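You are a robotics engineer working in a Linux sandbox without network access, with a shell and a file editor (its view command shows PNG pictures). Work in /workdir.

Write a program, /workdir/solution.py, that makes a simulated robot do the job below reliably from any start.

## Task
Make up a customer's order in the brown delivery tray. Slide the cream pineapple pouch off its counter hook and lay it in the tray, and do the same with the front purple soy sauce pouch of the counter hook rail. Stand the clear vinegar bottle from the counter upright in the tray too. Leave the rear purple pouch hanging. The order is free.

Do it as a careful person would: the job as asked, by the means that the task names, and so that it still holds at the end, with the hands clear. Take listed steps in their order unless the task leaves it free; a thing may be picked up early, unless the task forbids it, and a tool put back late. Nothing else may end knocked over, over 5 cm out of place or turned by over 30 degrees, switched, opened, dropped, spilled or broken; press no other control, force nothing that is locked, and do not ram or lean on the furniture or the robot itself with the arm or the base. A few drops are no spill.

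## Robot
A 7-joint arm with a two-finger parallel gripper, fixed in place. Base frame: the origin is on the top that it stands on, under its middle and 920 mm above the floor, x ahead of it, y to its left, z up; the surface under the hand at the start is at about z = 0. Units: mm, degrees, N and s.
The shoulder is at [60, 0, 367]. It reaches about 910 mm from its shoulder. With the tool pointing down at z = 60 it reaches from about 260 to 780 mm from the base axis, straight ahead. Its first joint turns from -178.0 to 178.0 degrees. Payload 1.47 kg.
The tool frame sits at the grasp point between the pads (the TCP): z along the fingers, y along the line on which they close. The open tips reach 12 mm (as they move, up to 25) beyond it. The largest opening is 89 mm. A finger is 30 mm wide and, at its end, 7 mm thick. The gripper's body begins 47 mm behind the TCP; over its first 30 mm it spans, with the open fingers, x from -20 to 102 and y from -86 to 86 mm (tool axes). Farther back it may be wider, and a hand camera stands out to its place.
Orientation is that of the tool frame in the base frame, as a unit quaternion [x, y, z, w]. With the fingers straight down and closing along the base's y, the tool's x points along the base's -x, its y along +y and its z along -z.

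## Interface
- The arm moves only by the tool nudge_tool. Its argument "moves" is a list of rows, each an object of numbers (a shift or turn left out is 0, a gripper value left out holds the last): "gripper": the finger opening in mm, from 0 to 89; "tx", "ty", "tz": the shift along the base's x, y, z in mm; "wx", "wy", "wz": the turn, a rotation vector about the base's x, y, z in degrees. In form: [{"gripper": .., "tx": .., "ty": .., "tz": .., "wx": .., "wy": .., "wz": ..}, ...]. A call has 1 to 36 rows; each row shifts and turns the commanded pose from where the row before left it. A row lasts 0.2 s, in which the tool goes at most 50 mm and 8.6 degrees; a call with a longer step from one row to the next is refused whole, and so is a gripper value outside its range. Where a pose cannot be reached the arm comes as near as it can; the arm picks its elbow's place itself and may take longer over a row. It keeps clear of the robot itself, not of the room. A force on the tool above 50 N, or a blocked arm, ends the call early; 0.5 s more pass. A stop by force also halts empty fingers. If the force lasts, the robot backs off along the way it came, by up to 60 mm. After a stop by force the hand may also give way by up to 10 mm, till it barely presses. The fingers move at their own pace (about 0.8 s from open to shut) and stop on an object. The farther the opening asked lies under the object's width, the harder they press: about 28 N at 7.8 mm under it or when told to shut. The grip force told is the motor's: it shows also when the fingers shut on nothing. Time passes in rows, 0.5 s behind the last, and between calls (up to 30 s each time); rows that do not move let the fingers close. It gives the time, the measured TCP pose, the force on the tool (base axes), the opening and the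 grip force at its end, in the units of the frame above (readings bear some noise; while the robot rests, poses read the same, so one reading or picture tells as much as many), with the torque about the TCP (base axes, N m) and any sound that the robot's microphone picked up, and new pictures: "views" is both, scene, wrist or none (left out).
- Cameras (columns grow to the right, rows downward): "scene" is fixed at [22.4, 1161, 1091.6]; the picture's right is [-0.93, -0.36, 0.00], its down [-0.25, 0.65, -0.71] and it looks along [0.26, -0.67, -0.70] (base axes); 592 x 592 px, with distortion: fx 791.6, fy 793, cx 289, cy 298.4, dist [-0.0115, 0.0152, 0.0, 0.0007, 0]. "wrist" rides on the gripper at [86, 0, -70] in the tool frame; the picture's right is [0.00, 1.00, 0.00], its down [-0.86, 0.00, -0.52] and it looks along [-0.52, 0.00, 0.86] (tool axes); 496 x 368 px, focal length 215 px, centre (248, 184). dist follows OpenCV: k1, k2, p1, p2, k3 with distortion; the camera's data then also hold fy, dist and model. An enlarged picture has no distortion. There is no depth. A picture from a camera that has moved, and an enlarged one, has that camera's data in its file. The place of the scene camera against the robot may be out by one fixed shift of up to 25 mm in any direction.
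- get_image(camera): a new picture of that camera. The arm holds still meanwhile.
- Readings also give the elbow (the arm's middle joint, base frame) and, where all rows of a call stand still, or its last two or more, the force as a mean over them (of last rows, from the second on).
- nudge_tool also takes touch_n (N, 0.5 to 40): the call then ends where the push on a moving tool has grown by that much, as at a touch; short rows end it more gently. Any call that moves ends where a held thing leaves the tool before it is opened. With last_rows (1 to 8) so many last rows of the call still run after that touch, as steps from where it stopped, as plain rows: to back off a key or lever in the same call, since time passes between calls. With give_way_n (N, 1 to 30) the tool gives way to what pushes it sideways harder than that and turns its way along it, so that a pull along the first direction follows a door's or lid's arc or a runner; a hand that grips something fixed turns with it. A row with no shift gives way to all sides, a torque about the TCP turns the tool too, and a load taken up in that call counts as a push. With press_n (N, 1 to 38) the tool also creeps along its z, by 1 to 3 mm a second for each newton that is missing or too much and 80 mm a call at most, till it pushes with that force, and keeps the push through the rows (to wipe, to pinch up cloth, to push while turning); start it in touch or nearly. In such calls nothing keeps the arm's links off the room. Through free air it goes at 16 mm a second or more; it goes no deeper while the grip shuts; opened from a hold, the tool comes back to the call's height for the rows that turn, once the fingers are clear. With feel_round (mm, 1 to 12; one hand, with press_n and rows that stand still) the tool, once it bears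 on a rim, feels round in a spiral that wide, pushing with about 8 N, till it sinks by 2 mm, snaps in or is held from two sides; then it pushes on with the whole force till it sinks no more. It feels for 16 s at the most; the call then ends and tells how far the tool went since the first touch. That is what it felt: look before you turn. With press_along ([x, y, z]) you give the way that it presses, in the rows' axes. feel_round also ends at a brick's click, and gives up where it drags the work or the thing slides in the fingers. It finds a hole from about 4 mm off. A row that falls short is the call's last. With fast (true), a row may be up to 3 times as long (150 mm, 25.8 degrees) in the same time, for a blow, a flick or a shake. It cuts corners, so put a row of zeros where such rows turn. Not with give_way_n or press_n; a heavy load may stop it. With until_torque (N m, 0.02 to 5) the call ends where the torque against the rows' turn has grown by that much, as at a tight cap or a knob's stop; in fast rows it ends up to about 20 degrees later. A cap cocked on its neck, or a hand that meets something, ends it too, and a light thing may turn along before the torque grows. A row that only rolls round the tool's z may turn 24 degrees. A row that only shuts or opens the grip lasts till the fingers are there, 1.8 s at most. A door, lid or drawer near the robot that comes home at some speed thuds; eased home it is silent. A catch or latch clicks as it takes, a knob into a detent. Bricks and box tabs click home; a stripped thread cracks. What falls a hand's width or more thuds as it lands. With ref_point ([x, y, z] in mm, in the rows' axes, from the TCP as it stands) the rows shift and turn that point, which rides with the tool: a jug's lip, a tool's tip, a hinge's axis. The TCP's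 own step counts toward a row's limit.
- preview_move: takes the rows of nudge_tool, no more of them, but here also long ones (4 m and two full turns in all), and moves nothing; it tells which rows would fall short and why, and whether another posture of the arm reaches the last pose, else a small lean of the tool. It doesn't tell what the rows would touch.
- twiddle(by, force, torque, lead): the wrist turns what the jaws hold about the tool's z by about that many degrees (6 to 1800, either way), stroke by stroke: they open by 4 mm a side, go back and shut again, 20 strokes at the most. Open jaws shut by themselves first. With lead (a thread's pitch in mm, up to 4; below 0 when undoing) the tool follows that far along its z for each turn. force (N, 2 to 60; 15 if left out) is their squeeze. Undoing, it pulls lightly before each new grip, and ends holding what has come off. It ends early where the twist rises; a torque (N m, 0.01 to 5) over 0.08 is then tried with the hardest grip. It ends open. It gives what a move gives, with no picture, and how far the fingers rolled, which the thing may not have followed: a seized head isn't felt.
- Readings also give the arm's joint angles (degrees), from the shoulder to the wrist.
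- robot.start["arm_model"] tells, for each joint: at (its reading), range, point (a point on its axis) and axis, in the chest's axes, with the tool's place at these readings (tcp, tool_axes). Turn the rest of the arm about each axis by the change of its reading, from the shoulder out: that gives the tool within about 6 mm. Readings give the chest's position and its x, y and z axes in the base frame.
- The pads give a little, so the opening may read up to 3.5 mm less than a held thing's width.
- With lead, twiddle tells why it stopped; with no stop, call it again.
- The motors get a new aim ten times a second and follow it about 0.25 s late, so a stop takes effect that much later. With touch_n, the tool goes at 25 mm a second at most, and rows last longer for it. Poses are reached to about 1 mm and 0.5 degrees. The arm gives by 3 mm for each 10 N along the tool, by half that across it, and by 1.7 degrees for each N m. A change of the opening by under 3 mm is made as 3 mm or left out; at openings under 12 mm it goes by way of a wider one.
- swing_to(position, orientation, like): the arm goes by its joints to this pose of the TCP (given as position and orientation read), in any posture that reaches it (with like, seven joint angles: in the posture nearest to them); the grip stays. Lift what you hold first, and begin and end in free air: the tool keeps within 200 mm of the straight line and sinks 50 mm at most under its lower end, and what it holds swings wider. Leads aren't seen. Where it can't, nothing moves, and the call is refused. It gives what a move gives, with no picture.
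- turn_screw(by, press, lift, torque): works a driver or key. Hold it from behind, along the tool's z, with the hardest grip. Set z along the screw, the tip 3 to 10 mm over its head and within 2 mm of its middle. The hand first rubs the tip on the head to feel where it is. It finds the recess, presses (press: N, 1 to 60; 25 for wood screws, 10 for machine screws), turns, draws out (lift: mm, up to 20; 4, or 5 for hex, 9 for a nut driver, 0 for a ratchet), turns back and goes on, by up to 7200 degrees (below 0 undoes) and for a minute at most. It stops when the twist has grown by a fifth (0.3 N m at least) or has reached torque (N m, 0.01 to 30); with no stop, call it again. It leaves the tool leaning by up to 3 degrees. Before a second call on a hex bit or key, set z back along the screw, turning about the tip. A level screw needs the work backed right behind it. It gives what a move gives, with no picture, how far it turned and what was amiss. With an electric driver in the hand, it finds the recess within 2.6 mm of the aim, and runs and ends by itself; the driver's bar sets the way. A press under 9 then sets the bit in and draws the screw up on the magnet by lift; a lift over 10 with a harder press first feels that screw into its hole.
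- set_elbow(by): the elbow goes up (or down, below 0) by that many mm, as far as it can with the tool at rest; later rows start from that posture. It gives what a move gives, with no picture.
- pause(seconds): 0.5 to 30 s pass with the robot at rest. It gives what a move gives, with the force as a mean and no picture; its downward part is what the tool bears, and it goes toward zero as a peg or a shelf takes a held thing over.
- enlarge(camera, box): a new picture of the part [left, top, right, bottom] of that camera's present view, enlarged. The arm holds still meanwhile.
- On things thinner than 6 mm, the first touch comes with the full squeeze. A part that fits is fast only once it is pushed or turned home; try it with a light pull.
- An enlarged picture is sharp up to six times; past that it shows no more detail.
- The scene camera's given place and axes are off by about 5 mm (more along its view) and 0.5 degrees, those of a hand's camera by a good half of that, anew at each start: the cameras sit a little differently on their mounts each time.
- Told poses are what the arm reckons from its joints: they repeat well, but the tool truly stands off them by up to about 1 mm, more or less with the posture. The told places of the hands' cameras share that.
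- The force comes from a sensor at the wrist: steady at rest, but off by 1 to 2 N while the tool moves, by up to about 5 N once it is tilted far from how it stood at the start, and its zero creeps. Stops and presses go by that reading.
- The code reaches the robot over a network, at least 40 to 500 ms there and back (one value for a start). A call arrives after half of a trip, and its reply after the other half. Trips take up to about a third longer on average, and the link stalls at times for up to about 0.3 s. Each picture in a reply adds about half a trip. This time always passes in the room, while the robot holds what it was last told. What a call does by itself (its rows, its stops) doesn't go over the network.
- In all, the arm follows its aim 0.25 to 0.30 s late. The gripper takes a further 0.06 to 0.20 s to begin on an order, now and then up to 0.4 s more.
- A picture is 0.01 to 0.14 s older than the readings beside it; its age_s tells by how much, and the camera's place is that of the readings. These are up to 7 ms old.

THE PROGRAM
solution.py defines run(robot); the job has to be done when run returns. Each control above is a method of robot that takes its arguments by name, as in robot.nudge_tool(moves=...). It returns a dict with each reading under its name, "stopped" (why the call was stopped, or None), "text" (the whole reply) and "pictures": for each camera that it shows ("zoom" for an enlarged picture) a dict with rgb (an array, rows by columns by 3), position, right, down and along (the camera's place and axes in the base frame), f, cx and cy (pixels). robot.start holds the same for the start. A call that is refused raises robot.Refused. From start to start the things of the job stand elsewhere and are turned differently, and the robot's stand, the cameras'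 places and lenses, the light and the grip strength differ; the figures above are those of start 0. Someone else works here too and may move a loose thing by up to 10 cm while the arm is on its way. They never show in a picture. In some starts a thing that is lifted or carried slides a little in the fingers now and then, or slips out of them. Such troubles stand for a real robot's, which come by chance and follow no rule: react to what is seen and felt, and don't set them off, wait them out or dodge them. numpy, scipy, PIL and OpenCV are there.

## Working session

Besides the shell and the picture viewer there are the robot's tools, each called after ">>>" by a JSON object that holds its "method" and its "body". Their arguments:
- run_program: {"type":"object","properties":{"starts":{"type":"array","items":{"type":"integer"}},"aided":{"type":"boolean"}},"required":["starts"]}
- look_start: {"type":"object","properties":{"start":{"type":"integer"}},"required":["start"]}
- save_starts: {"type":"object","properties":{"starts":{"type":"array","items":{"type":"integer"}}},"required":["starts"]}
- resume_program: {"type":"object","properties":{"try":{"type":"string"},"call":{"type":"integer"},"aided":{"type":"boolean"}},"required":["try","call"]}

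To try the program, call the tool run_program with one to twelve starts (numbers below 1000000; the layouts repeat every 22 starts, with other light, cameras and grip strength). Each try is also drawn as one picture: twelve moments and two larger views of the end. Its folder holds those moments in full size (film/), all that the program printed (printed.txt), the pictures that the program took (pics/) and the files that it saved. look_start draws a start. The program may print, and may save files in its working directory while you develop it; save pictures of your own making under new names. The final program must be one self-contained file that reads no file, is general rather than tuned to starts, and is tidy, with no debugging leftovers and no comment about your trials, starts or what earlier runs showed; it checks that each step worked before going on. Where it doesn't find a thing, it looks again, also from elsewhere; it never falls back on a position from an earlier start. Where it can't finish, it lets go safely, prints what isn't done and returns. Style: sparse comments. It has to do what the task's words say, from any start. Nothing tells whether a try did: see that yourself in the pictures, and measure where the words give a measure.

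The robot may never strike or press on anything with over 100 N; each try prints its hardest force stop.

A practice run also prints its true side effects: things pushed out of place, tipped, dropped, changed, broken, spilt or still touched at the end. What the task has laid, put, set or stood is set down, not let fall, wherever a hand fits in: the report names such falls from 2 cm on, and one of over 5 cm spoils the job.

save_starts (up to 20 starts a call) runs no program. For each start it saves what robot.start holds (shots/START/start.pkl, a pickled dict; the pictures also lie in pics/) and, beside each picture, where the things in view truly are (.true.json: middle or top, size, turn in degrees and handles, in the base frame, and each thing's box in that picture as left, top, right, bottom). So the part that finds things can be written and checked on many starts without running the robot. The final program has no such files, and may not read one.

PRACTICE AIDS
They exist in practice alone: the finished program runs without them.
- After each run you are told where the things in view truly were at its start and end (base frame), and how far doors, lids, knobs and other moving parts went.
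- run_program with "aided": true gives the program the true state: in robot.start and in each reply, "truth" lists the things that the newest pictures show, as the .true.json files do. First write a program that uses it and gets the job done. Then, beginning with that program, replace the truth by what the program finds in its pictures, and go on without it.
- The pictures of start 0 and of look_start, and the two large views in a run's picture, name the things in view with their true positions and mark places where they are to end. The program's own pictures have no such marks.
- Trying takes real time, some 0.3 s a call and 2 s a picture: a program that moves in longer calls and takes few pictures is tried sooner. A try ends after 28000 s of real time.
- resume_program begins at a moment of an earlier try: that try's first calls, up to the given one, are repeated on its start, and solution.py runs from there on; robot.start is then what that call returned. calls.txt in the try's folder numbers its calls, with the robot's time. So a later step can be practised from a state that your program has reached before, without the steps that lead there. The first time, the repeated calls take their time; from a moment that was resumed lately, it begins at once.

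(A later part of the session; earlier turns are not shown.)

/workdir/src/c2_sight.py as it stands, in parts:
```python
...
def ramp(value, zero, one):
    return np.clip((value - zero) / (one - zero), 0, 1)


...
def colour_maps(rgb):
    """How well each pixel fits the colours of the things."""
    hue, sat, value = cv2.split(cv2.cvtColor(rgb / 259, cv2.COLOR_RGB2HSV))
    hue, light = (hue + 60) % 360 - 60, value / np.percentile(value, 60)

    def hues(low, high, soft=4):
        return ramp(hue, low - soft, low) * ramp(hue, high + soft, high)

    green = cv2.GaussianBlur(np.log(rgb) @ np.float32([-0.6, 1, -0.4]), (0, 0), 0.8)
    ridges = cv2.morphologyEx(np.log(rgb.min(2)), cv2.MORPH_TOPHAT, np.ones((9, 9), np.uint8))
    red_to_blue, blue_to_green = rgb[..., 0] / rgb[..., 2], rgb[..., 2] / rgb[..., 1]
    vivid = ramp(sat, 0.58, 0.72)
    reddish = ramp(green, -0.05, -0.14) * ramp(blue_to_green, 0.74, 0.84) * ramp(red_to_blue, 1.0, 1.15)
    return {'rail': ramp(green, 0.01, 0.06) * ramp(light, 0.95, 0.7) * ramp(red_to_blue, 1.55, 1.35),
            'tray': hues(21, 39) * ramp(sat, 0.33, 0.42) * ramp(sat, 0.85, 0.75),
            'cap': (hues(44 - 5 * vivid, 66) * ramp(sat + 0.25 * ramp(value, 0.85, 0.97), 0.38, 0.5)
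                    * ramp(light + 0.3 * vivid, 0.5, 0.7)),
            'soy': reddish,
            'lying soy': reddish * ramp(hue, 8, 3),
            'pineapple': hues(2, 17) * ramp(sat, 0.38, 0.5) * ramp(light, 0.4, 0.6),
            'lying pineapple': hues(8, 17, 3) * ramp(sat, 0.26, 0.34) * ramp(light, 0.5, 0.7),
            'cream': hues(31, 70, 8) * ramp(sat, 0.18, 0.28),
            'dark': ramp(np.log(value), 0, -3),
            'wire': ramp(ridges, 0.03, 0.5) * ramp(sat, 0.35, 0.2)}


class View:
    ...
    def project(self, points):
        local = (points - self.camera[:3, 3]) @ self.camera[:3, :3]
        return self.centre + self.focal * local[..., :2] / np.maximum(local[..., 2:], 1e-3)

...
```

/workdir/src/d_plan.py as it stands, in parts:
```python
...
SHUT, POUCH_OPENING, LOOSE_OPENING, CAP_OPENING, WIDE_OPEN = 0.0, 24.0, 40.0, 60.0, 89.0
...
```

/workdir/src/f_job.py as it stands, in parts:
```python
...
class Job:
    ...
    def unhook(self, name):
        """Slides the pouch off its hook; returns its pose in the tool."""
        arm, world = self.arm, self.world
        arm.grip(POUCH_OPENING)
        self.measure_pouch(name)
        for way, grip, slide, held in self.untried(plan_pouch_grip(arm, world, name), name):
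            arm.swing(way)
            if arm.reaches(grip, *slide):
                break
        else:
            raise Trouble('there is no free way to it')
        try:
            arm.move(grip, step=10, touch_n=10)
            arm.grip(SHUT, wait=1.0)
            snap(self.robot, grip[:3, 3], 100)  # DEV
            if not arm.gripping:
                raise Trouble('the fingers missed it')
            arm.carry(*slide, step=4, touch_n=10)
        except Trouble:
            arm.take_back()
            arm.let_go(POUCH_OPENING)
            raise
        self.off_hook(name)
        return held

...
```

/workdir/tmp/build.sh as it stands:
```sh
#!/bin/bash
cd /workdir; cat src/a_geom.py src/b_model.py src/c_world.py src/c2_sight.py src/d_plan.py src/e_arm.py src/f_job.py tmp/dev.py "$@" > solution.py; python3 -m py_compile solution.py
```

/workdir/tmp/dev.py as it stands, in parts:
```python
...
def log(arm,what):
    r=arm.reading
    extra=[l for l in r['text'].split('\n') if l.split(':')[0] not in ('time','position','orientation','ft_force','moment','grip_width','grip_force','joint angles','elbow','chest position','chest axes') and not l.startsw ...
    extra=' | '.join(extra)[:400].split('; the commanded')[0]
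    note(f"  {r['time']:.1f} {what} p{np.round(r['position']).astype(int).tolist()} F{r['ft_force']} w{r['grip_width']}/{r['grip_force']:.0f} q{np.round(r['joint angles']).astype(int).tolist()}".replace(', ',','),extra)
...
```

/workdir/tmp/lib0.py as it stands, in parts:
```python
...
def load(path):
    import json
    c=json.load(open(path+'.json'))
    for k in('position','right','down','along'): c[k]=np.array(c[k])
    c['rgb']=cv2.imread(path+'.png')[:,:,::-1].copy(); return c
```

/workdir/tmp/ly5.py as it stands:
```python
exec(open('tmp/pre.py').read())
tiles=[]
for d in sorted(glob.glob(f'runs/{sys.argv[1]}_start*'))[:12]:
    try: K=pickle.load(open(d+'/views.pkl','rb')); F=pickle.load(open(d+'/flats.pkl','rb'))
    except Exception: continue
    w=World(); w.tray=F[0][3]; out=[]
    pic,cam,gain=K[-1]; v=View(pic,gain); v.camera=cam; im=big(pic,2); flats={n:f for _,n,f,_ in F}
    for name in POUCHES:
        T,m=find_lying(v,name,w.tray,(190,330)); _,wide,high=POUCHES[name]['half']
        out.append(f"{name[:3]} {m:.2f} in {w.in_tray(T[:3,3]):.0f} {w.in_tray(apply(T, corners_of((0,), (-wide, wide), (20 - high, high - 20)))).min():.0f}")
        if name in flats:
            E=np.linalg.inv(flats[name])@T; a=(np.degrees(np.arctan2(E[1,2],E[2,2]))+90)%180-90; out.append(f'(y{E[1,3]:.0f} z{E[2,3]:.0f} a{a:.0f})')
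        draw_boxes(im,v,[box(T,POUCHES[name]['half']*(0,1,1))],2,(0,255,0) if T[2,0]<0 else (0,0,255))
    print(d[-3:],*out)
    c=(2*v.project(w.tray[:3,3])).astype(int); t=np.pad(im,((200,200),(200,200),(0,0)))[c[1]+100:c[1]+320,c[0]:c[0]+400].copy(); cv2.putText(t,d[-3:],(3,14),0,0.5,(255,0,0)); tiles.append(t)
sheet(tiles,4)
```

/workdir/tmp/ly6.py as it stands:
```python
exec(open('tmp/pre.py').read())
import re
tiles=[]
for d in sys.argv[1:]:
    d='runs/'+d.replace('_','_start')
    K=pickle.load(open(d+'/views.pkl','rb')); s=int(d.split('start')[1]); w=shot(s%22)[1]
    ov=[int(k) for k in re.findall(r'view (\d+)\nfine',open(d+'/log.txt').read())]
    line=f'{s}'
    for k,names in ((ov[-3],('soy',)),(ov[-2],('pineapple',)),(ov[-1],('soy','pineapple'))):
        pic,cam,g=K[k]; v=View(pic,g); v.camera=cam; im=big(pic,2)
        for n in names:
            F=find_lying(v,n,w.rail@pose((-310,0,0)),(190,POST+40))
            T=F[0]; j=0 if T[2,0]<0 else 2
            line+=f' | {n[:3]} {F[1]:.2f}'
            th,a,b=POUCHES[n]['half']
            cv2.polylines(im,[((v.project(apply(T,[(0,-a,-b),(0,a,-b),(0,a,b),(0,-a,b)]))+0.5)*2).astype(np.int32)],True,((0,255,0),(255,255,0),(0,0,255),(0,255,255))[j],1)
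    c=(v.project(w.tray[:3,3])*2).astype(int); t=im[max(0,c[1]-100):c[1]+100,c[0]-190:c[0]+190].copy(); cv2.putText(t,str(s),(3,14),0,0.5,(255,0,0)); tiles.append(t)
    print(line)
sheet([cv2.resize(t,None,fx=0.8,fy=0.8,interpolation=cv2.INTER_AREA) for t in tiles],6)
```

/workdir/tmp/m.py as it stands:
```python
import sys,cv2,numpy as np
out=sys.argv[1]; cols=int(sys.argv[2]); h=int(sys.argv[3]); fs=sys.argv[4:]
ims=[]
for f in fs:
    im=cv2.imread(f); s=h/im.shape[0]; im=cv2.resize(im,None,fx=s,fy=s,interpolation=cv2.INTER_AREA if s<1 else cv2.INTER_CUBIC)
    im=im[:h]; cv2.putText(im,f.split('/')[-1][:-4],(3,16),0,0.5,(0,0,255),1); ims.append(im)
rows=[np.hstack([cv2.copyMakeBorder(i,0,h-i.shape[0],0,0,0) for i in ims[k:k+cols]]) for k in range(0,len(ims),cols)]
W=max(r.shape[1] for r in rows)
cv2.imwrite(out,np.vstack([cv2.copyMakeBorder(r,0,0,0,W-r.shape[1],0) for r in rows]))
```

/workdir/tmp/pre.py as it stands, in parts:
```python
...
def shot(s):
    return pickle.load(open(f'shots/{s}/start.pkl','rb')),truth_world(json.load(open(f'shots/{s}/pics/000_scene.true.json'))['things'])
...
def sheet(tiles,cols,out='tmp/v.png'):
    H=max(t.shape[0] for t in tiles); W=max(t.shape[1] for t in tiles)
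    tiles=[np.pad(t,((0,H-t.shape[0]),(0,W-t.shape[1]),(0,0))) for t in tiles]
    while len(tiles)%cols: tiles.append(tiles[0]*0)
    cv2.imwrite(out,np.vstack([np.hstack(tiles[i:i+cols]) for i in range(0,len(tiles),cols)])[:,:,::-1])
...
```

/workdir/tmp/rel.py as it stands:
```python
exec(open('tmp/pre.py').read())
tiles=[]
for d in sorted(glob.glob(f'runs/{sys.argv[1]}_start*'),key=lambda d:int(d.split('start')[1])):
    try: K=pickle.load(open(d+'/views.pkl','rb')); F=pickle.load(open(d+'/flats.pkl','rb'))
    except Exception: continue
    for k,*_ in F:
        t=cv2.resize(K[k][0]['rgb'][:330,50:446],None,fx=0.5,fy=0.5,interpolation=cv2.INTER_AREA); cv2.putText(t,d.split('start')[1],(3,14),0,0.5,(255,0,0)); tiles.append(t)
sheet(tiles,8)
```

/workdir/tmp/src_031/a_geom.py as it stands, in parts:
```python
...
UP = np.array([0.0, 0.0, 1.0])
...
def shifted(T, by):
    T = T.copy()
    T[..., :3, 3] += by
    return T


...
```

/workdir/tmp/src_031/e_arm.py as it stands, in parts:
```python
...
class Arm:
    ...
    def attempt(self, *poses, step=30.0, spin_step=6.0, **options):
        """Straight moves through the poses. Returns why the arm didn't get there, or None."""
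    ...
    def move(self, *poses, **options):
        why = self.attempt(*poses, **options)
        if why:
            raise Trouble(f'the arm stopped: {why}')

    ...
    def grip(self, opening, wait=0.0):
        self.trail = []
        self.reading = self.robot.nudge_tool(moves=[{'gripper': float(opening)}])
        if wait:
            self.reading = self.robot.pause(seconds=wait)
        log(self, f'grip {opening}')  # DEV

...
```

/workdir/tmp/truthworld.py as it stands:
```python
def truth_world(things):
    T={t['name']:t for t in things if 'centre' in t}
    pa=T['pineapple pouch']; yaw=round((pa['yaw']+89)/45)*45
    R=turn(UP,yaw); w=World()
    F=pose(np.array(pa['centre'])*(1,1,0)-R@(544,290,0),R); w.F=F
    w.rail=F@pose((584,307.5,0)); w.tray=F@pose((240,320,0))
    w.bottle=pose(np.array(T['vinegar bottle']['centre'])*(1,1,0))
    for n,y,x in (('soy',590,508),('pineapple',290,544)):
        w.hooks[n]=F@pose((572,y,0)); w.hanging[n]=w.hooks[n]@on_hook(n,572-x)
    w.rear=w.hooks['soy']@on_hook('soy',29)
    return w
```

>>> {"method": "run_program", "body": {"starts": [134,300,301,302,303,304,305,306,307,308,309,310]}}

```text
start 134: the program ran to its end; ended at 173 s after 107 calls; force stops 0; side effects: none; picture: runs/053_start134/film.png
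truly, at the start (base frame, mm): soy sauce pouch middle [508.0, 697.0, 194.0], turned -89.0 degrees; delivery tray top [240.0, 420.0, 4.0], turned 0.0 degrees; pineapple pouch middle [544.0, 390.0, 216.0], turned -89.0 degrees; vinegar bottle middle [482.0, 226.0, 94.0], turned -89.0 degrees
truly, at the end (base frame, mm): soy sauce pouch middle [239.0, 501.0, 13.0]; delivery tray top [240.0, 420.0, 4.0], turned 0.0 degrees; pineapple pouch middle [240.0, 343.0, 11.0]; vinegar bottle middle [187.0, 594.0, 98.0], turned -91.0 degrees; bottle cap middle [187.0, 594.0, 187.0], turned -91.0 degrees; third counter hook middle [486.0, 390.0, 295.0], turned -90.0 degrees
The order is made up.

start 300: the program ran to its end; ended at 176 s after 110 calls; force stops 0; side effects: none; picture: runs/053_start300/film.png
truly, at the start (base frame, mm): soy sauce pouch middle [508.0, 697.0, 194.0], turned -89.0 degrees; delivery tray top [240.0, 420.0, 4.0], turned 0.0 degrees; pineapple pouch middle [544.0, 390.0, 216.0], turned -89.0 degrees; vinegar bottle middle [452.0, 128.0, 94.0], turned -116.0 degrees; third counter hook middle [486.0, 390.0, 294.0], turned -90.0 degrees; bottle cap middle [452.0, 128.0, 183.0], turned -116.0 degrees; delivery tray middle [240.0, 420.0, 20.0], turned 0.0 degrees; first counter hook middle [486.0, 690.0, 294.0], turned -90.0 degrees
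truly, at the end (base frame, mm): soy sauce pouch middle [238.0, 505.0, 13.0]; delivery tray top [240.0, 420.0, 4.0], turned 0.0 degrees; pineapple pouch middle [211.0, 359.0, 11.0]; vinegar bottle middle [185.0, 595.0, 98.0], turned -116.0 degrees; bottle cap middle [185.0, 595.0, 187.0], turned -116.0 degrees; third counter hook middle [486.0, 391.0, 295.0], turned -90.0 degrees
The order is made up.

start 301: the program ran to its end; ended at 176 s after 109 calls; force stops 0; side effects: none; picture: runs/053_start301/film.png
truly, at the start (base frame, mm): soy sauce pouch middle [508.0, 697.0, 194.0], turned -89.0 degrees; delivery tray top [240.0, 420.0, 4.0], turned 0.0 degrees; pineapple pouch middle [544.0, 390.0, 216.0], turned -89.0 degrees; vinegar bottle middle [461.0, 46.0, 94.0], turned -179.0 degrees; delivery tray middle [240.0, 420.0, 20.0], turned 0.0 degrees; third counter hook middle [486.0, 390.0, 294.0], turned -90.0 degrees
truly, at the end (base frame, mm): soy sauce pouch middle [232.0, 506.0, 13.0]; delivery tray top [240.0, 420.0, 4.0], turned 0.0 degrees; pineapple pouch middle [277.0, 380.0, 15.0]; vinegar bottle middle [187.0, 593.0, 98.0], turned 178.0 degrees; bottle cap middle [187.0, 593.0, 187.0], turned 178.0 degrees; third counter hook middle [486.0, 390.0, 295.0], turned -90.0 degrees
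The order is made up.

start 302: the program ran to its end; ended at 178 s after 105 calls; force stops 0; side effects: none; picture: runs/053_start302/film.png
truly, at the start (base frame, mm): soy sauce pouch middle [508.0, 597.0, 194.0], turned -89.0 degrees; delivery tray top [240.0, 320.0, 4.0], turned 0.0 degrees; pineapple pouch middle [544.0, 290.0, 216.0], turned -89.0 degrees; vinegar bottle middle [465.0, 245.0, 94.0], turned -166.0 degrees; third counter hook middle [486.0, 290.0, 294.0], turned -90.0 degrees; bottle cap middle [465.0, 245.0, 183.0], turned -166.0 degrees; first counter hook middle [486.0, 590.0, 294.0], turned -90.0 degrees; soy sauce pouch middle [543.0, 597.0, 192.0], turned -88.0 degrees; delivery tray middle [240.0, 320.0, 20.0], turned 0.0 degrees
truly, at the end (base frame, mm): soy sauce pouch middle [250.0, 421.0, 13.0]; delivery tray top [240.0, 320.0, 4.0], turned 0.0 degrees; pineapple pouch middle [250.0, 259.0, 11.0]; vinegar bottle middle [188.0, 490.0, 98.0], turned -106.0 degrees; bottle cap middle [188.0, 490.0, 187.0], turned -106.0 degrees; third counter hook middle [486.0, 290.0, 295.0], turned -90.0 degrees
The order is made up.

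start 303: the program ran to its end; ended at 195 s after 112 calls; force stops 0; side effects: none; picture: runs/053_start303/film.png
truly, at the start (base frame, mm): soy sauce pouch middle [508.0, 697.0, 194.0], turned -89.0 degrees; delivery tray top [240.0, 420.0, 4.0], turned 0.0 degrees; pineapple pouch middle [544.0, 390.0, 216.0], turned -89.0 degrees; vinegar bottle middle [600.0, 207.0, 94.0], turned 143.0 degrees; bottle cap middle [600.0, 207.0, 183.0], turned 143.0 degrees; third counter hook middle [486.0, 390.0, 294.0], turned -90.0 degrees; spare hook middle [237.0, 24.0, 9.0], turned 36.0 degrees; spare hook middle [246.0, -68.0, 9.0], turned 40.0 degrees; peanut bag middle [199.0, 100.0, 10.0], turned -92.0 degrees
truly, at the end (base frame, mm): soy sauce pouch middle [242.0, 479.0, 13.0]; delivery tray top [240.0, 420.0, 4.0], turned 0.0 degrees; pineapple pouch middle [253.0, 335.0, 11.0]; vinegar bottle middle [190.0, 591.0, 98.0], turned 142.0 degrees; bottle cap middle [190.0, 591.0, 187.0], turned 142.0 degrees; third counter hook middle [486.0, 390.0, 295.0], turned -90.0 degrees
The order is made up.

start 304: the program ran to its end; ended at 219 s after 121 calls; force stops 0; side effects: none; picture: runs/053_start304/film.png
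truly, at the start (base frame, mm): soy sauce pouch middle [508.0, 697.0, 194.0], turned -89.0 degrees; delivery tray top [240.0, 420.0, 4.0], turned 0.0 degrees; pineapple pouch middle [544.0, 390.0, 216.0], turned -89.0 degrees; vinegar bottle middle [530.0, 164.0, 94.0], turned -88.0 degrees; third counter hook middle [486.0, 390.0, 294.0], turned -90.0 degrees; delivery tray middle [240.0, 420.0, 20.0], turned 0.0 degrees
truly, at the end (base frame, mm): soy sauce pouch middle [254.0, 457.0, 13.0]; delivery tray top [240.0, 420.0, 4.0], turned 0.0 degrees; pineapple pouch middle [245.0, 335.0, 11.0]; vinegar bottle middle [186.0, 591.0, 98.0], turned -88.0 degrees; bottle cap middle [186.0, 591.0, 187.0], turned -88.0 degrees
Not done: the pineapple pouch isn't seen in the tray.

start 305: the program ran to its end; ended at 189 s after 109 calls; force stops 0; side effects: none; picture: runs/053_start305/film.png
truly, at the start (base frame, mm): soy sauce pouch middle [508.0, 597.0, 194.0], turned -89.0 degrees; delivery tray top [240.0, 320.0, 4.0], turned 0.0 degrees; pineapple pouch middle [544.0, 290.0, 216.0], turned -89.0 degrees; vinegar bottle middle [628.0, 43.0, 94.0], turned -59.0 degrees; third counter hook middle [486.0, 290.0, 294.0], turned -90.0 degrees; first counter hook middle [486.0, 590.0, 294.0], turned -90.0 degrees; soy sauce pouch middle [543.0, 597.0, 192.0], turned -88.0 degrees; delivery tray middle [240.0, 320.0, 20.0], turned 0.0 degrees
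truly, at the end (base frame, mm): soy sauce pouch middle [254.0, 408.0, 13.0]; delivery tray top [240.0, 320.0, 4.0], turned 0.0 degrees; pineapple pouch middle [255.0, 227.0, 11.0]; vinegar bottle middle [189.0, 493.0, 98.0], turned -59.0 degrees; bottle cap middle [189.0, 493.0, 187.0], turned -59.0 degrees; third counter hook middle [486.0, 290.0, 295.0], turned -90.0 degrees
The order is made up.

start 306: the program ran to its end; ended at 193 s after 107 calls; force stops 0; side effects: none; picture: runs/053_start306/film.png
truly, at the start (base frame, mm): soy sauce pouch middle [781.0, 64.0, 194.0], turned -134.0 degrees; delivery tray top [396.0, 57.0, 4.0], turned -45.0 degrees; pineapple pouch middle [590.0, -179.0, 216.0], turned -134.0 degrees; vinegar bottle middle [282.0, -407.0, 94.0], turned -175.0 degrees; third counter hook middle [549.0, -139.0, 294.0], turned -135.0 degrees; delivery tray middle [396.0, 57.0, 20.0], turned -45.0 degrees; first counter hook middle [761.0, 74.0, 294.0], turned -135.0 degrees
truly, at the end (base frame, mm): soy sauce pouch middle [428.0, 92.0, 13.0]; delivery tray top [396.0, 57.0, 4.0], turned -45.0 degrees; pineapple pouch middle [329.0, -24.0, 11.0]; vinegar bottle middle [479.0, 217.0, 98.0], turned -143.0 degrees; bottle cap middle [479.0, 217.0, 187.0], turned -143.0 degrees; third counter hook middle [549.0, -138.0, 295.0], turned -135.0 degrees
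The order is made up.

start 307: the program ran to its end; ended at 174 s after 111 calls; force stops 0; side effects: none; picture: runs/053_start307/film.png
truly, at the start (base frame, mm): soy sauce pouch middle [508.0, 697.0, 194.0], turned -89.0 degrees; delivery tray top [240.0, 420.0, 4.0], turned 0.0 degrees; pineapple pouch middle [544.0, 390.0, 216.0], turned -89.0 degrees; vinegar bottle middle [418.0, 163.0, 94.0], turned 43.0 degrees; third counter hook middle [486.0, 390.0, 294.0], turned -90.0 degrees; bottle cap middle [418.0, 163.0, 183.0], turned 43.0 degrees; delivery tray middle [240.0, 420.0, 20.0], turned 0.0 degrees; first counter hook middle [486.0, 690.0, 294.0], turned -90.0 degrees
truly, at the end (base frame, mm): soy sauce pouch middle [253.0, 450.0, 13.0]; delivery tray top [240.0, 420.0, 4.0], turned 0.0 degrees; pineapple pouch middle [236.0, 322.0, 11.0]; vinegar bottle middle [178.0, 592.0, 98.0], turned 43.0 degrees; bottle cap middle [178.0, 592.0, 187.0], turned 43.0 degrees; third counter hook middle [486.0, 389.0, 295.0], turned -90.0 degrees
The front soy sauce pouch: the arm stopped: stopped in row 3: the held thing left the tool; the commanded pose is now the measured one.
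The order is made up.

start 308: the program ran to its end; ended at 208 s after 110 calls; force stops 0; side effects: none; picture: runs/053_start308/film.png
truly, at the start (base frame, mm): soy sauce pouch middle [508.0, 597.0, 194.0], turned -89.0 degrees; delivery tray top [240.0, 320.0, 4.0], turned 0.0 degrees; pineapple pouch middle [544.0, 290.0, 216.0], turned -89.0 degrees; vinegar bottle middle [575.0, 143.0, 94.0], turned 2.0 degrees; third counter hook middle [486.0, 290.0, 294.0], turned -90.0 degrees; first counter hook middle [486.0, 590.0, 294.0], turned -90.0 degrees; soy sauce pouch middle [543.0, 597.0, 192.0], turned -88.0 degrees
truly, at the end (base frame, mm): soy sauce pouch middle [243.0, 419.0, 12.0]; delivery tray top [240.0, 320.0, 4.0], turned 0.0 degrees; pineapple pouch middle [247.0, 266.0, 11.0]; vinegar bottle middle [186.0, 491.0, 98.0], turned 63.0 degrees; bottle cap middle [186.0, 491.0, 187.0], turned 63.0 degrees; third counter hook middle [486.0, 290.0, 295.0], turned -90.0 degrees
The order is made up.

start 309: the program ran to its end; ended at 204 s after 104 calls; force stops 0; side effects: none; picture: runs/053_start309/film.png
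truly, at the start (base frame, mm): soy sauce pouch middle [508.0, 597.0, 194.0], turned -89.0 degrees; delivery tray top [240.0, 320.0, 4.0], turned 0.0 degrees; pineapple pouch middle [544.0, 290.0, 216.0], turned -89.0 degrees; vinegar bottle middle [531.0, 59.0, 94.0], turned 50.0 degrees; third counter hook middle [486.0, 290.0, 294.0], turned -90.0 degrees; bottle cap middle [531.0, 59.0, 183.0], turned 50.0 degrees; first counter hook middle [486.0, 590.0, 294.0], turned -90.0 degrees
truly, at the end (base frame, mm): soy sauce pouch middle [255.0, 421.0, 13.0]; delivery tray top [240.0, 320.0, 4.0], turned 0.0 degrees; pineapple pouch middle [281.0, 228.0, 11.0]; vinegar bottle middle [186.0, 493.0, 98.0], turned 52.0 degrees; bottle cap middle [186.0, 493.0, 187.0], turned 52.0 degrees; third counter hook middle [486.0, 290.0, 295.0], turned -90.0 degrees
The order is made up.

start 310: the program ran to its end; ended at 176 s after 107 calls; force stops 0; side effects: none; picture: runs/053_start310/film.png
truly, at the start (base frame, mm): soy sauce pouch middle [508.0, 697.0, 194.0], turned -89.0 degrees; delivery tray top [240.0, 420.0, 4.0], turned 0.0 degrees; pineapple pouch middle [544.0, 390.0, 216.0], turned -89.0 degrees; vinegar bottle middle [482.0, 226.0, 94.0], turned -89.0 degrees; third counter hook middle [486.0, 390.0, 294.0], turned -90.0 degrees; bottle cap middle [482.0, 226.0, 183.0], turned -89.0 degrees; first counter hook middle [486.0, 690.0, 294.0], turned -90.0 degrees; delivery tray middle [240.0, 420.0, 20.0], turned 0.0 degrees
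truly, at the end (base frame, mm): soy sauce pouch middle [236.0, 495.0, 13.0]; delivery tray top [240.0, 420.0, 4.0], turned 0.0 degrees; pineapple pouch middle [256.0, 381.0, 11.0]; vinegar bottle middle [182.0, 592.0, 98.0], turned -90.0 degrees; bottle cap middle [182.0, 592.0, 187.0], turned -90.0 degrees; third counter hook middle [486.0, 390.0, 295.0], turned -90.0 degrees
The order is made up.
```

```bash
cd /workdir && grep -B16 -A8 TROUBLE runs/053_start307/log.txt | cut -c1-200; echo; grep -E "^(lying|fine|UNSEEN|flat)" runs/053_start304/log.txt; ls runs/053_start307/pics/*.png | sed 's/.*pics.//' | tr '\n' ' '; python3 tmp/ly5.py 053
```

```text
  85.0 move p[363,681,290] F[0.0,-0.1,-2.0] w1.6/21 q[76,41,-26,86,94,50,-80] 
  87.6 move p[337,679,318] F[-0.1,0.3,-1.7] w1.6/20 q[84,34,-27,92,93,38,-89] 
tray check [0.1 0.  0. ] 0.0 0.82 False
  90.2 swing dq 5.2 p[291,552,275] F[0.1,0.5,-1.7] w1.6/21 q[84,16,-28,122,101,45,-117] 
  91.8 swing dq 7.2 p[192,426,234] F[0.3,0.4,-1.7] w1.6/21 q[87,0,-34,153,110,55,-144] 
  93.0 swing dq 4.6 p[145,435,199] F[0.1,0.4,-1.4] w1.6/21 q[96,10,-35,158,133,69,-165] 
tray check [-0.3 -0.2  0. ] 0.0 0.79 False
flat [236.8 496.5  17. ] 14.871037556644028 -0.9999999999999998
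  98.4 move p[277,476,54] F[0.1,-0.1,-0.3] w1.6/20 q[84,49,-34,128,129,77,-154] 
  99.8 grip 24.0 p[277,476,54] F[0.2,0.1,-0.4] w24.0/0 q[84,49,-34,128,128,77,-154] 
  100.9 move p[316,421,65] F[0.0,0.5,-0.6] w24.0/0 q[80,49,-40,131,121,83,-155] 
   view 6
  102.2 grip 0.0 p[317,421,65] F[0.0,0.1,0.1] w0.0/18 q[80,49,-40,131,120,83,-155] 
  103.4 move p[317,421,93] F[0.0,0.3,-0.1] w0.0/19 q[82,44,-43,133,118,82,-153] stopped in row 3: the held thing left the tool
  104.6 grip 24.0 p[317,421,93] F[0.0,0.4,0.0] w24.0/0 q[82,44,-43,133,118,82,-153] 
  108.0 move p[334,361,125] F[0.0,0.1,0.1] w24.0/0 q[80,39,-50,139,108,86,-155] 
TROUBLE soy the arm stopped: stopped in row 3: the held thing left the tool; the commanded pose is now the measured one
  109.7 swing dq 3.9 p[250,399,237] F[-0.4,-0.1,-0.1] w24.0/0 q[76,20,-43,134,82,87,-142] 
  111.0 swing dq 0.8 p[200,367,334] F[-0.1,0.0,-0.1] w24.0/0 q[79,3,-42,130,58,92,-130] 
  112.5 swing dq 10.4 p[182,382,411] F[-0.1,-0.4,0.0] w24.0/0 q[88,-1,-31,106,25,96,-118] 
  114.0 swing dq 0.3 p[194,409,568] F[0.1,0.1,0.0] w24.0/0 q[76,-5,0,83,-7,100,-106] 
  115.6 grip 89.0 p[194,409,568] F[0.0,0.1,0.1] w88.8/0 q[76,-5,0,83,-7,100,-106] 
   view 7
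fine 0.43 0.77 [ 0.5 -3.   7. ]
lying soy 0.77 [250.8 449.2  13. ] [ 14.  -47.3  -4. ]

fine 0.35 0.69 [-1.2  1.3  3.8]
fine 0.35 0.64 [-1.2  1.3  3.8]
flat [260.  464.8  17. ] -0.22633376618283274 -1.0
fine 0.4 0.65 [-1.2  1.3  3.8]
lying soy 0.57 [259.  454.8  13. ] [ -1. -10.  -4.]
flat [258.4 330.1  15. ] 14.623238263837116 -1.0
fine 0.41 0.63 [-1.2  1.3  3.8]
lying soy 0.59 [258.8 455.2  13. ] [-0.2  0.4  0. ]
lying pineapple 0.22 [264.  332.7  11. ] [ 5.7  2.6 -4. ]
UNSEEN {'pineapple'}
fine 0.44 0.61 [-1.2  1.3  3.8]
lying pineapple 0.34 [263.7 331.6  11. ] [ 5.3  1.5 -4. ]
UNSEEN {'pineapple'}
fine 0.36 0.62 [-1.2  1.3  3.8]
lying pineapple 0.06 [262.4 337.3  11. ] [ 4.1  7.2 -4. ]
UNSEEN {'pineapple'}
fine 0.4 0.72 [-1.2  1.3  3.8]
lying pineapple 0.31 [265.2 331.3  11. ] [ 6.9  1.2 -4. ]
UNSEEN {'pineapple'}
000_scene.png 000_wrist.png 005_wrist.png 006_scene.png 011_wrist.png 015_wrist.png 020_scene.png 027_scene.png 037_wrist.png 038_scene.png 043_wrist.png 046_wrist.png 056_zoom.png 066_scene.png 072_scene.png 075_zoom.png 078_wrist.png 084_scene.png 085_wrist.png 092_wrist.png 093_scene.png 096_wrist.png 099_wrist.png 106_zoom.png 115_scene.png 119_scene.png 121_zoom.png 124_wrist.png 131_wrist.png 132_scene.png 134 soy 0.79 in 110 26 (y-9 z-4 a10) pin 0.82 in 110 35 (y19 z3 a-24)
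300 soy 0.75 in 111 28 (y-6 z-2 a6) pin 0.76 in 86 21 (y16 z-6 a-15)
301 soy 0.84 in 107 23 (y-5 z-6 a16) pin 0.85 in 69 -6 (y-10 z26 a5)
302 soy 0.82 in 99 21 (y7 z6 a-7) pin 0.70 in 98 24 (y-3 z-3 a-1)
303 soy 0.81 in 109 24 (y-16 z-1 a19) pin 0.86 in 99 25 (y-7 z-7 a-0)
304 soy 0.51 in 96 15 (y-9 z0 a14) pin 0.31 in 91 26 (y-1 z7 a-2)
305 soy 0.82 in 96 23 (y-3 z-4 a-0) pin 0.85 in 96 23 (y-5 z-1 a-4)
306 soy 0.74 in 111 32 (y13 z-1 a-9) pin 0.84 in 100 33 (y0 z-4 a-0)
307 soy 0.77 in 97 18 (y-50 z2 a-5) pin 0.83 in 110 51 (y6 z-13 a-5)
308 soy 0.79 in 105 27 (y10 z2 a-6) pin 0.85 in 102 31 (y6 z-3 a-8)
309 soy 0.83 in 93 21 (y1 z8 a2) pin 0.63 in 67 4 (y32 z-5 a-26)
310 soy 0.76 in 111 29 (y-1 z-1 a2) pin 0.84 in 92 25 (y4 z6 a0)
```

View /workdir/tmp/v.png

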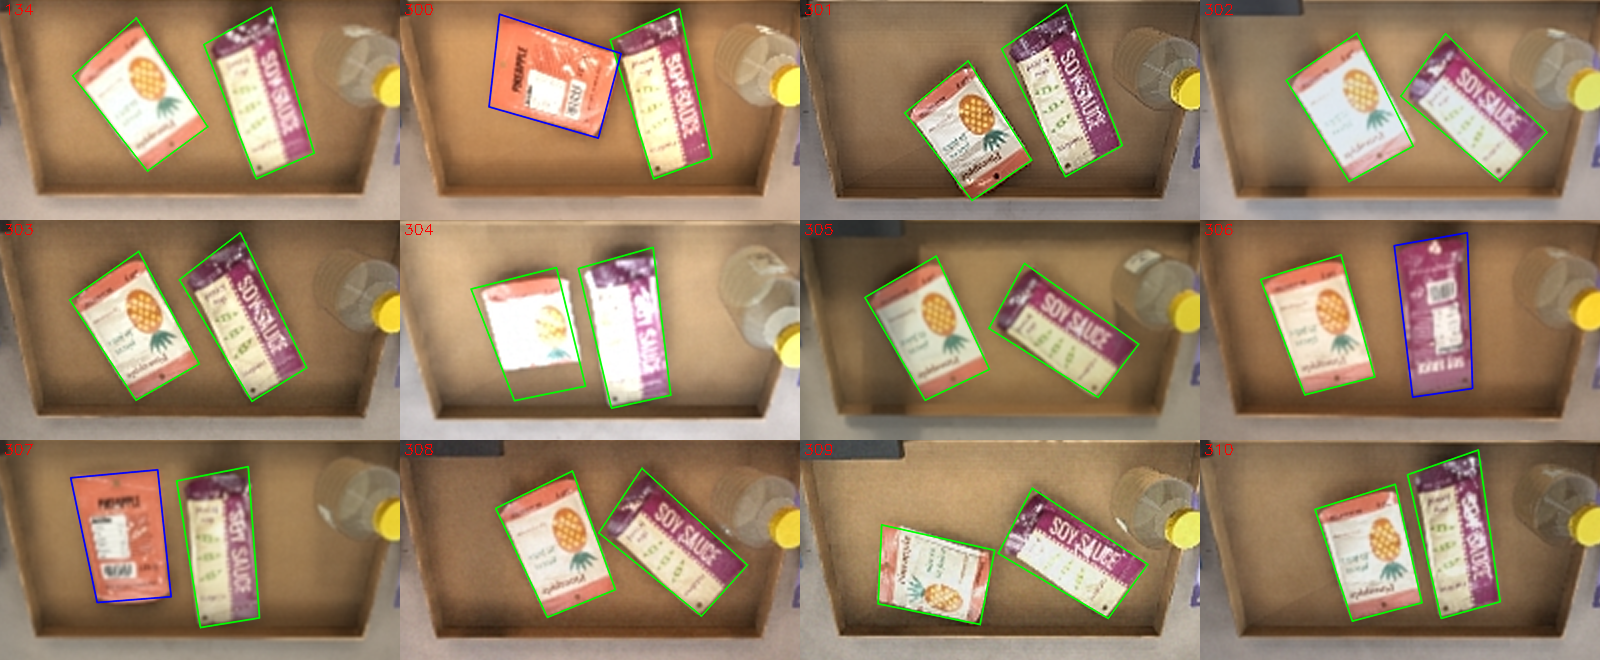

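```bash
cd /workdir && python3 tmp/m.py tmp/v.png 3 450 runs/053_start307/pics/075_zoom.png runs/053_start307/pics/078_wrist.png runs/053_start307/pics/085_wrist.png; python3 tmp/rel.py 053; cp tmp/v.png tmp/v2.png; python3 tmp/m.py tmp/v.png 3 450 runs/053_start307/pics/075_zoom.png runs/053_start307/pics/078_wrist.png runs/053_start307/pics/085_wrist.png; grep -n "" runs/053_start307/calls.txt | sed -n 60,68p
```

```text
60:60 98.4 s nudge_tool
61:61 98.5 s enlarge
62:62 99.8 s nudge_tool
63:63 100.9 s nudge_tool
64:64 101.0 s get_image
65:65 102.2 s nudge_tool
66:66 103.4 s nudge_tool
67:67 104.6 s nudge_tool
68:68 108.0 s nudge_tool
```

View /workdir/tmp/v.png

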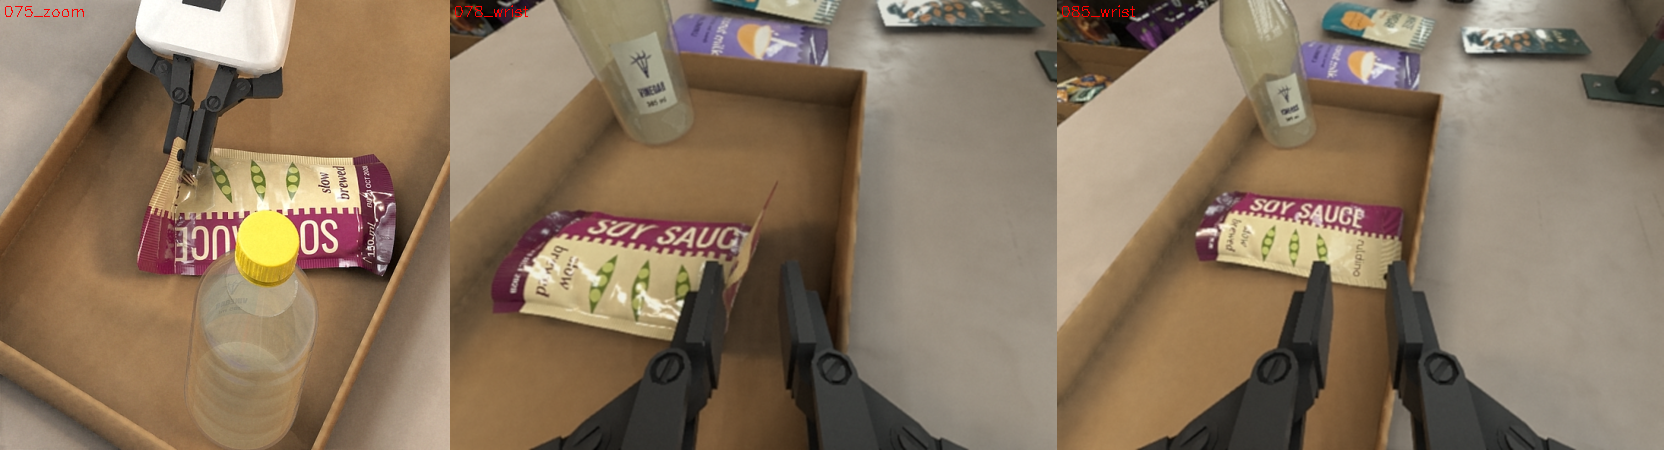

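View /workdir/tmp/v2.png

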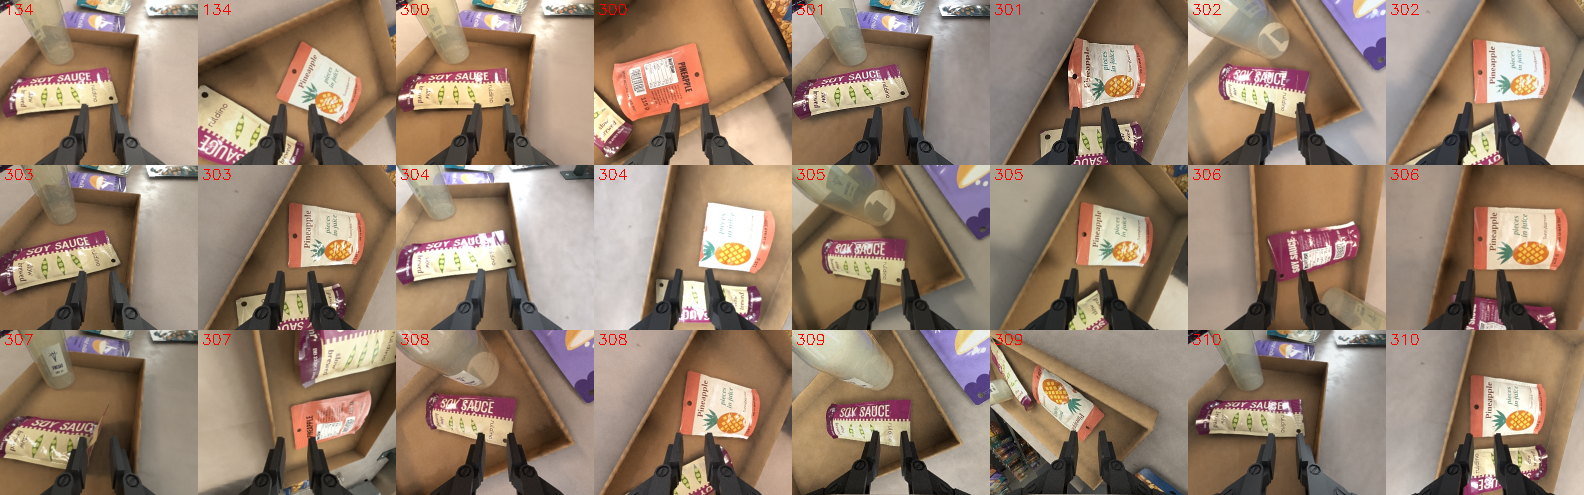

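```bash
cd /workdir && grep -B7 -A8 CLING runs/029_start108/log.txt | cut -c1-110; cat > tmp/x_rel.py <<'E'
def run(robot):
    arm=Arm(robot); T=arm.pose
    def film(label):
        r=robot.pause(seconds=1.0); print(label,r['ft_force'],r['moment'],r['grip_width'],r['grip_force']); robot.enlarge(camera='wrist',box=[110,70,386,346])
    film('clear'); film('clear')
    arm.grip(0); film('shut')
    for k in (25,50,70,110):
        print(arm.attempt(shifted(T,k*UP),step=10)); film(f'up{k}')
E
tmp/build.sh tmp/x_rel.py
```

```text
tray check [ 1.3 -0.8  0. ] 0.5 0.55 False
flat [431.7  88.4  17. ] -165.14952482523336 -0.9999999999999997
  89.0 move p[412,78,64] F[-0.1,0.6,-1.2] w1.6/24 q[27,22,-3,142,-61,36,157] 
  90.2 grip 24.0 p[412,78,64] F[-0.3,0.4,-1.2] w24.0/0 q[27,22,-3,142,-61,36,157] 
  93.4 move p[370,106,123] F[-0.1,0.2,-2.1] w24.0/0 q[31,8,3,149,-48,44,150] 
   view 6
  95.1 grip 3.0 p[371,105,123] F[0.0,0.3,-0.9] w1.6/25 q[31,8,3,149,-48,45,150] 
CLING
  97.0 move p[409,85,77] F[-0.9,0.5,-0.8] w1.6/25 q[28,20,-2,143,-58,38,155] 
  98.2 grip 40.0 p[408,85,77] F[-0.2,0.6,-0.9] w40.0/0 q[28,20,-2,143,-58,37,156] 
  101.1 move p[408,85,77] F[-0.9,0.3,-1.2] w40.0/0 q[28,20,-2,143,-58,37,155] 
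  102.3 grip 24.0 p[408,85,77] F[-0.9,0.6,-0.9] w24.0/0 q[28,20,-2,143,-58,37,155] 
  105.4 move p[371,105,124] F[-0.2,0.5,-0.8] w24.0/0 q[31,8,3,149,-47,44,150] 
   view 7
  106.7 grip 3.0 p[371,105,124] F[-0.3,0.3,-0.9] w4.0/0 q[31,8,3,149,-47,44,150] 
  108.3 move p[370,105,173] F[-0.1,0.4,-0.9] w4.0/0 q[31,-2,4,150,-41,51,143] 
```

>>> {"method": "resume_program", "body": {"try": "053_start307", "call": 63}}

```text
start 307: the program ran to its end; ended at 119 s after 19 calls; force stops 0; side effects: none; picture: runs/054_start307/film.png
truly, at the start (base frame, mm): soy sauce pouch middle [508.0, 697.0, 194.0], turned -89.0 degrees; delivery tray top [240.0, 420.0, 4.0], turned 0.0 degrees; pineapple pouch middle [544.0, 390.0, 216.0], turned -89.0 degrees; vinegar bottle middle [418.0, 163.0, 94.0], turned 43.0 degrees; third counter hook middle [486.0, 390.0, 294.0], turned -90.0 degrees; bottle cap middle [418.0, 163.0, 183.0], turned 43.0 degrees; delivery tray middle [240.0, 420.0, 20.0], turned 0.0 degrees; first counter hook middle [486.0, 690.0, 294.0], turned -90.0 degrees
truly, at the end (base frame, mm): soy sauce pouch middle [253.0, 450.0, 13.0]; delivery tray top [240.0, 420.0, 4.0], turned 0.0 degrees; pineapple pouch middle [544.0, 390.0, 216.0], turned -89.0 degrees; vinegar bottle middle [178.0, 592.0, 98.0], turned 43.0 degrees; delivery tray middle [240.0, 420.0, 20.0], turned 0.0 degrees; bottle cap middle [178.0, 592.0, 187.0], turned 43.0 degrees; third counter hook middle [486.0, 390.0, 294.0], turned -90.0 degrees; soy sauce pouch middle [543.0, 697.0, 192.0], turned -88.0 degrees; first counter hook middle [486.0, 690.0, 294.0], turned -90.0 degrees; peanut bag middle [199.0, 100.0, 10.0], turned -92.0 degrees;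 coconut milk pouch middle [225.0, 750.0, 9.0], turned -84.0 degrees; spare hook middle [237.0, 24.0, 9.0], turned 36.0 degrees
clear [0.0, 0.2, 0.0] [-0.01, 0.01, 0.0] 24.0 0.1
clear [0.1, 0.2, -0.1] [0.0, 0.01, 0.0] 24.0 0.0
shut [-0.1, 0.2, 0.0] [-0.01, 0.0, -0.01] 0.0 19.8
None
up25 [-0.1, 0.2, -0.2] [0.01, 0.01, -0.01] 0.0 19.8
None
up50 [-0.1, 0.3, -0.2] [0.0, -0.01, -0.02] 0.0 19.8
None
up70 [-0.3, 0.1, -0.1] [0.0, -0.02, -0.05] 0.0 19.2
None
up110 [-0.2, 0.1, 0.0] [-0.01, -0.01, -0.03] 0.0 19.3
```

```bash
cd /workdir && python3 tmp/m.py tmp/v.png 7 260 $(for r in $(ls -d runs/0* | tail -1); do ls $r/pics/*zoom.png | tail -7; done)
```

```text
(no output)
```

View /workdir/tmp/v.png

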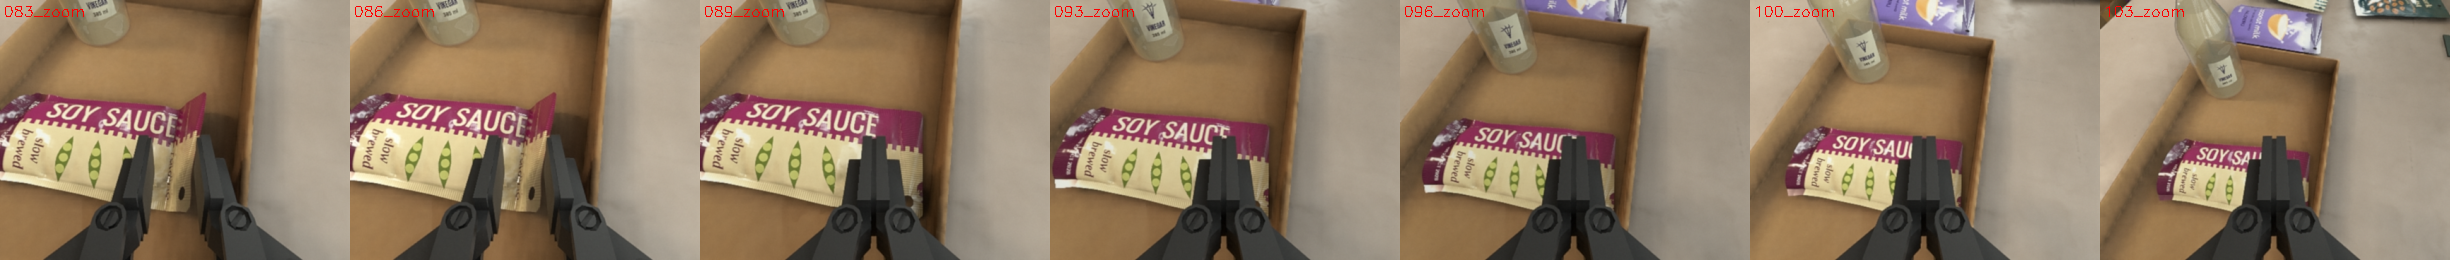

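```bash
cd /workdir && cat > tmp/c304.py <<'E'
exec(open('tmp/pre.py').read())
import re
d='runs/053_start304'; K=pickle.load(open(d+'/views.pkl','rb')); w=shot(304%22)[1]
ov=[int(k) for k in re.findall(r'view (\d+)\nfine',open(d+'/log.txt').read())]
tiles=[]
for k in ov[-4:]:
    pic,cam,g=K[k]; v=View(pic,g); v.camera=cam
    rgb=np.minimum((cv2.GaussianBlur(pic['rgb'].astype(np.float32),(0,0),0.7)+4)*g,259).astype(np.float32)
    hsv=cv2.cvtColor(rgb/259,cv2.COLOR_RGB2HSV)
    c=v.project(np.array([264,332,11.])).astype(int)
    print(g,[ (round(float(hsv[int(p[1]),int(p[0]),0])),round(float(hsv[int(p[1]),int(p[0]),1]),2),round(float(hsv[int(p[1]),int(p[0]),2]),2)) for p in v.project(np.array([(x,332,11.) for x in (170,185,192,199,206,220)]))])
    sl=np.s_[c[1]-45:c[1]+45,c[0]-45:c[0]+75]
    tiles+=[cv2.resize(t[sl],None,fx=2,fy=2) for t in (pic['rgb'],(np.dstack([v.maps[m] for m in ('lying pineapple','lying soy','tray')])*255).astype(np.uint8))]
sheet(tiles,8)
E
python3 tmp/c304.py
```

```text
[1.1 1.1 1. ] [(30, 0.44, 0.77), (28, 0.45, 0.58), (19, 0.57, 0.69), (20, 0.45, 1.0), (18, 0.41, 1.0), (60, 0.0, 1.0)]
[1.1 1.1 1. ] [(30, 0.44, 0.75), (26, 0.46, 0.58), (16, 0.54, 0.94), (18, 0.48, 1.0), (18, 0.41, 1.0), (60, 0.0, 1.0)]
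[1.1 1.1 1. ] [(29, 0.43, 0.84), (28, 0.45, 0.62), (18, 0.54, 0.79), (23, 0.41, 1.0), (17, 0.41, 1.0), (60, 0.0, 1.0)]
[1.1 1.1 1. ] [(30, 0.44, 0.79), (29, 0.44, 0.55), (17, 0.62, 0.63), (18, 0.49, 1.0), (19, 0.44, 1.0), (60, 0.0, 1.0)]
```

View /workdir/tmp/v.png

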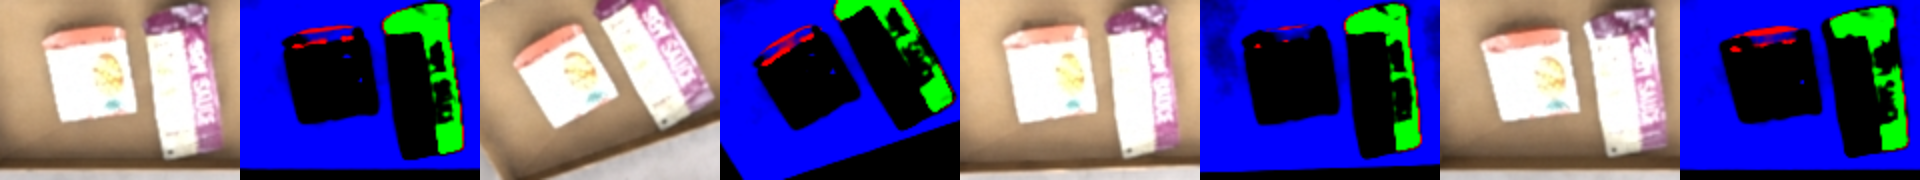

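```bash
cd /workdir && python3 - <<'E'
p='src/c2_sight.py'; s=open(p).read()
s=s.replace("'lying pineapple': hues(8, 17, 3) * ramp(sat, 0.26, 0.34) * ramp(light, 0.5, 0.7),","'lying pineapple': hues(8, 17 + 6 * clipped, 3) * ramp(sat, 0.26, 0.34) * ramp(light, 0.5, 0.7),")
s=s.replace("    vivid = ramp(sat, 0.58, 0.72)\n","    vivid, clipped = ramp(sat, 0.58, 0.72), ramp(value, 0.94, 0.99)\n")
open(p,'w').write(s)
p='src/f_job.py'; s=open(p).read()
s=s.replace("""            if not arm.gripping:
                return arm.move(away, step=10)
""","""            if not arm.gripping:
                arm.grip(POUCH_OPENING)
                return arm.move(away, step=15)
""")
open(p,'w').write(s)
p='tmp/ly6.py'; s=open(p).read()
s=s.replace("((ov[-3],('soy',)),(ov[-2],('pineapple',)),(ov[-1],('soy','pineapple')))","[(ov[2],('pineapple',))]+[(k,('pineapple',)) for k in ov[3:]]")
open(p,'w').write(s)
E
export OMP_NUM_THREADS=1; python3 tmp/ly6.py $(ls -d runs/053* | sed 's/runs.//;s/start//') 044_141 044_145 044_158 044_167 031_124 031_131 030_118 031_125 | paste - - - -
```

```text
134 | pin 0.13 | pin 0.83	300 | pin 0.13 | pin 0.77	301 | pin 0.11 | pin 0.85	302 | pin 0.09 | pin 0.70
303 | pin 0.09 | pin 0.86	304 | pin 0.09 | pin 0.58 | pin 0.66 | pin 0.26 | pin 0.57	305 | pin 0.10 | pin 0.85	306 | pin 0.13 | pin 0.84
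307 | pin 0.14 | pin 0.83	308 | pin 0.08 | pin 0.85	309 | pin 0.07 | pin 0.63	310 | pin 0.14 | pin 0.83
141 | pin 0.14 | pin 0.79	145 | pin 0.13 | pin 0.79	158 | pin 0.12 | pin 0.76	167 | pin 0.13 | pin 0.84
124 | pin 0.15 | pin 0.81	131 | pin 0.11 | pin 0.84	118 | pin 0.03 | pin 0.71	125 | pin 0.07 | pin 0.80
```

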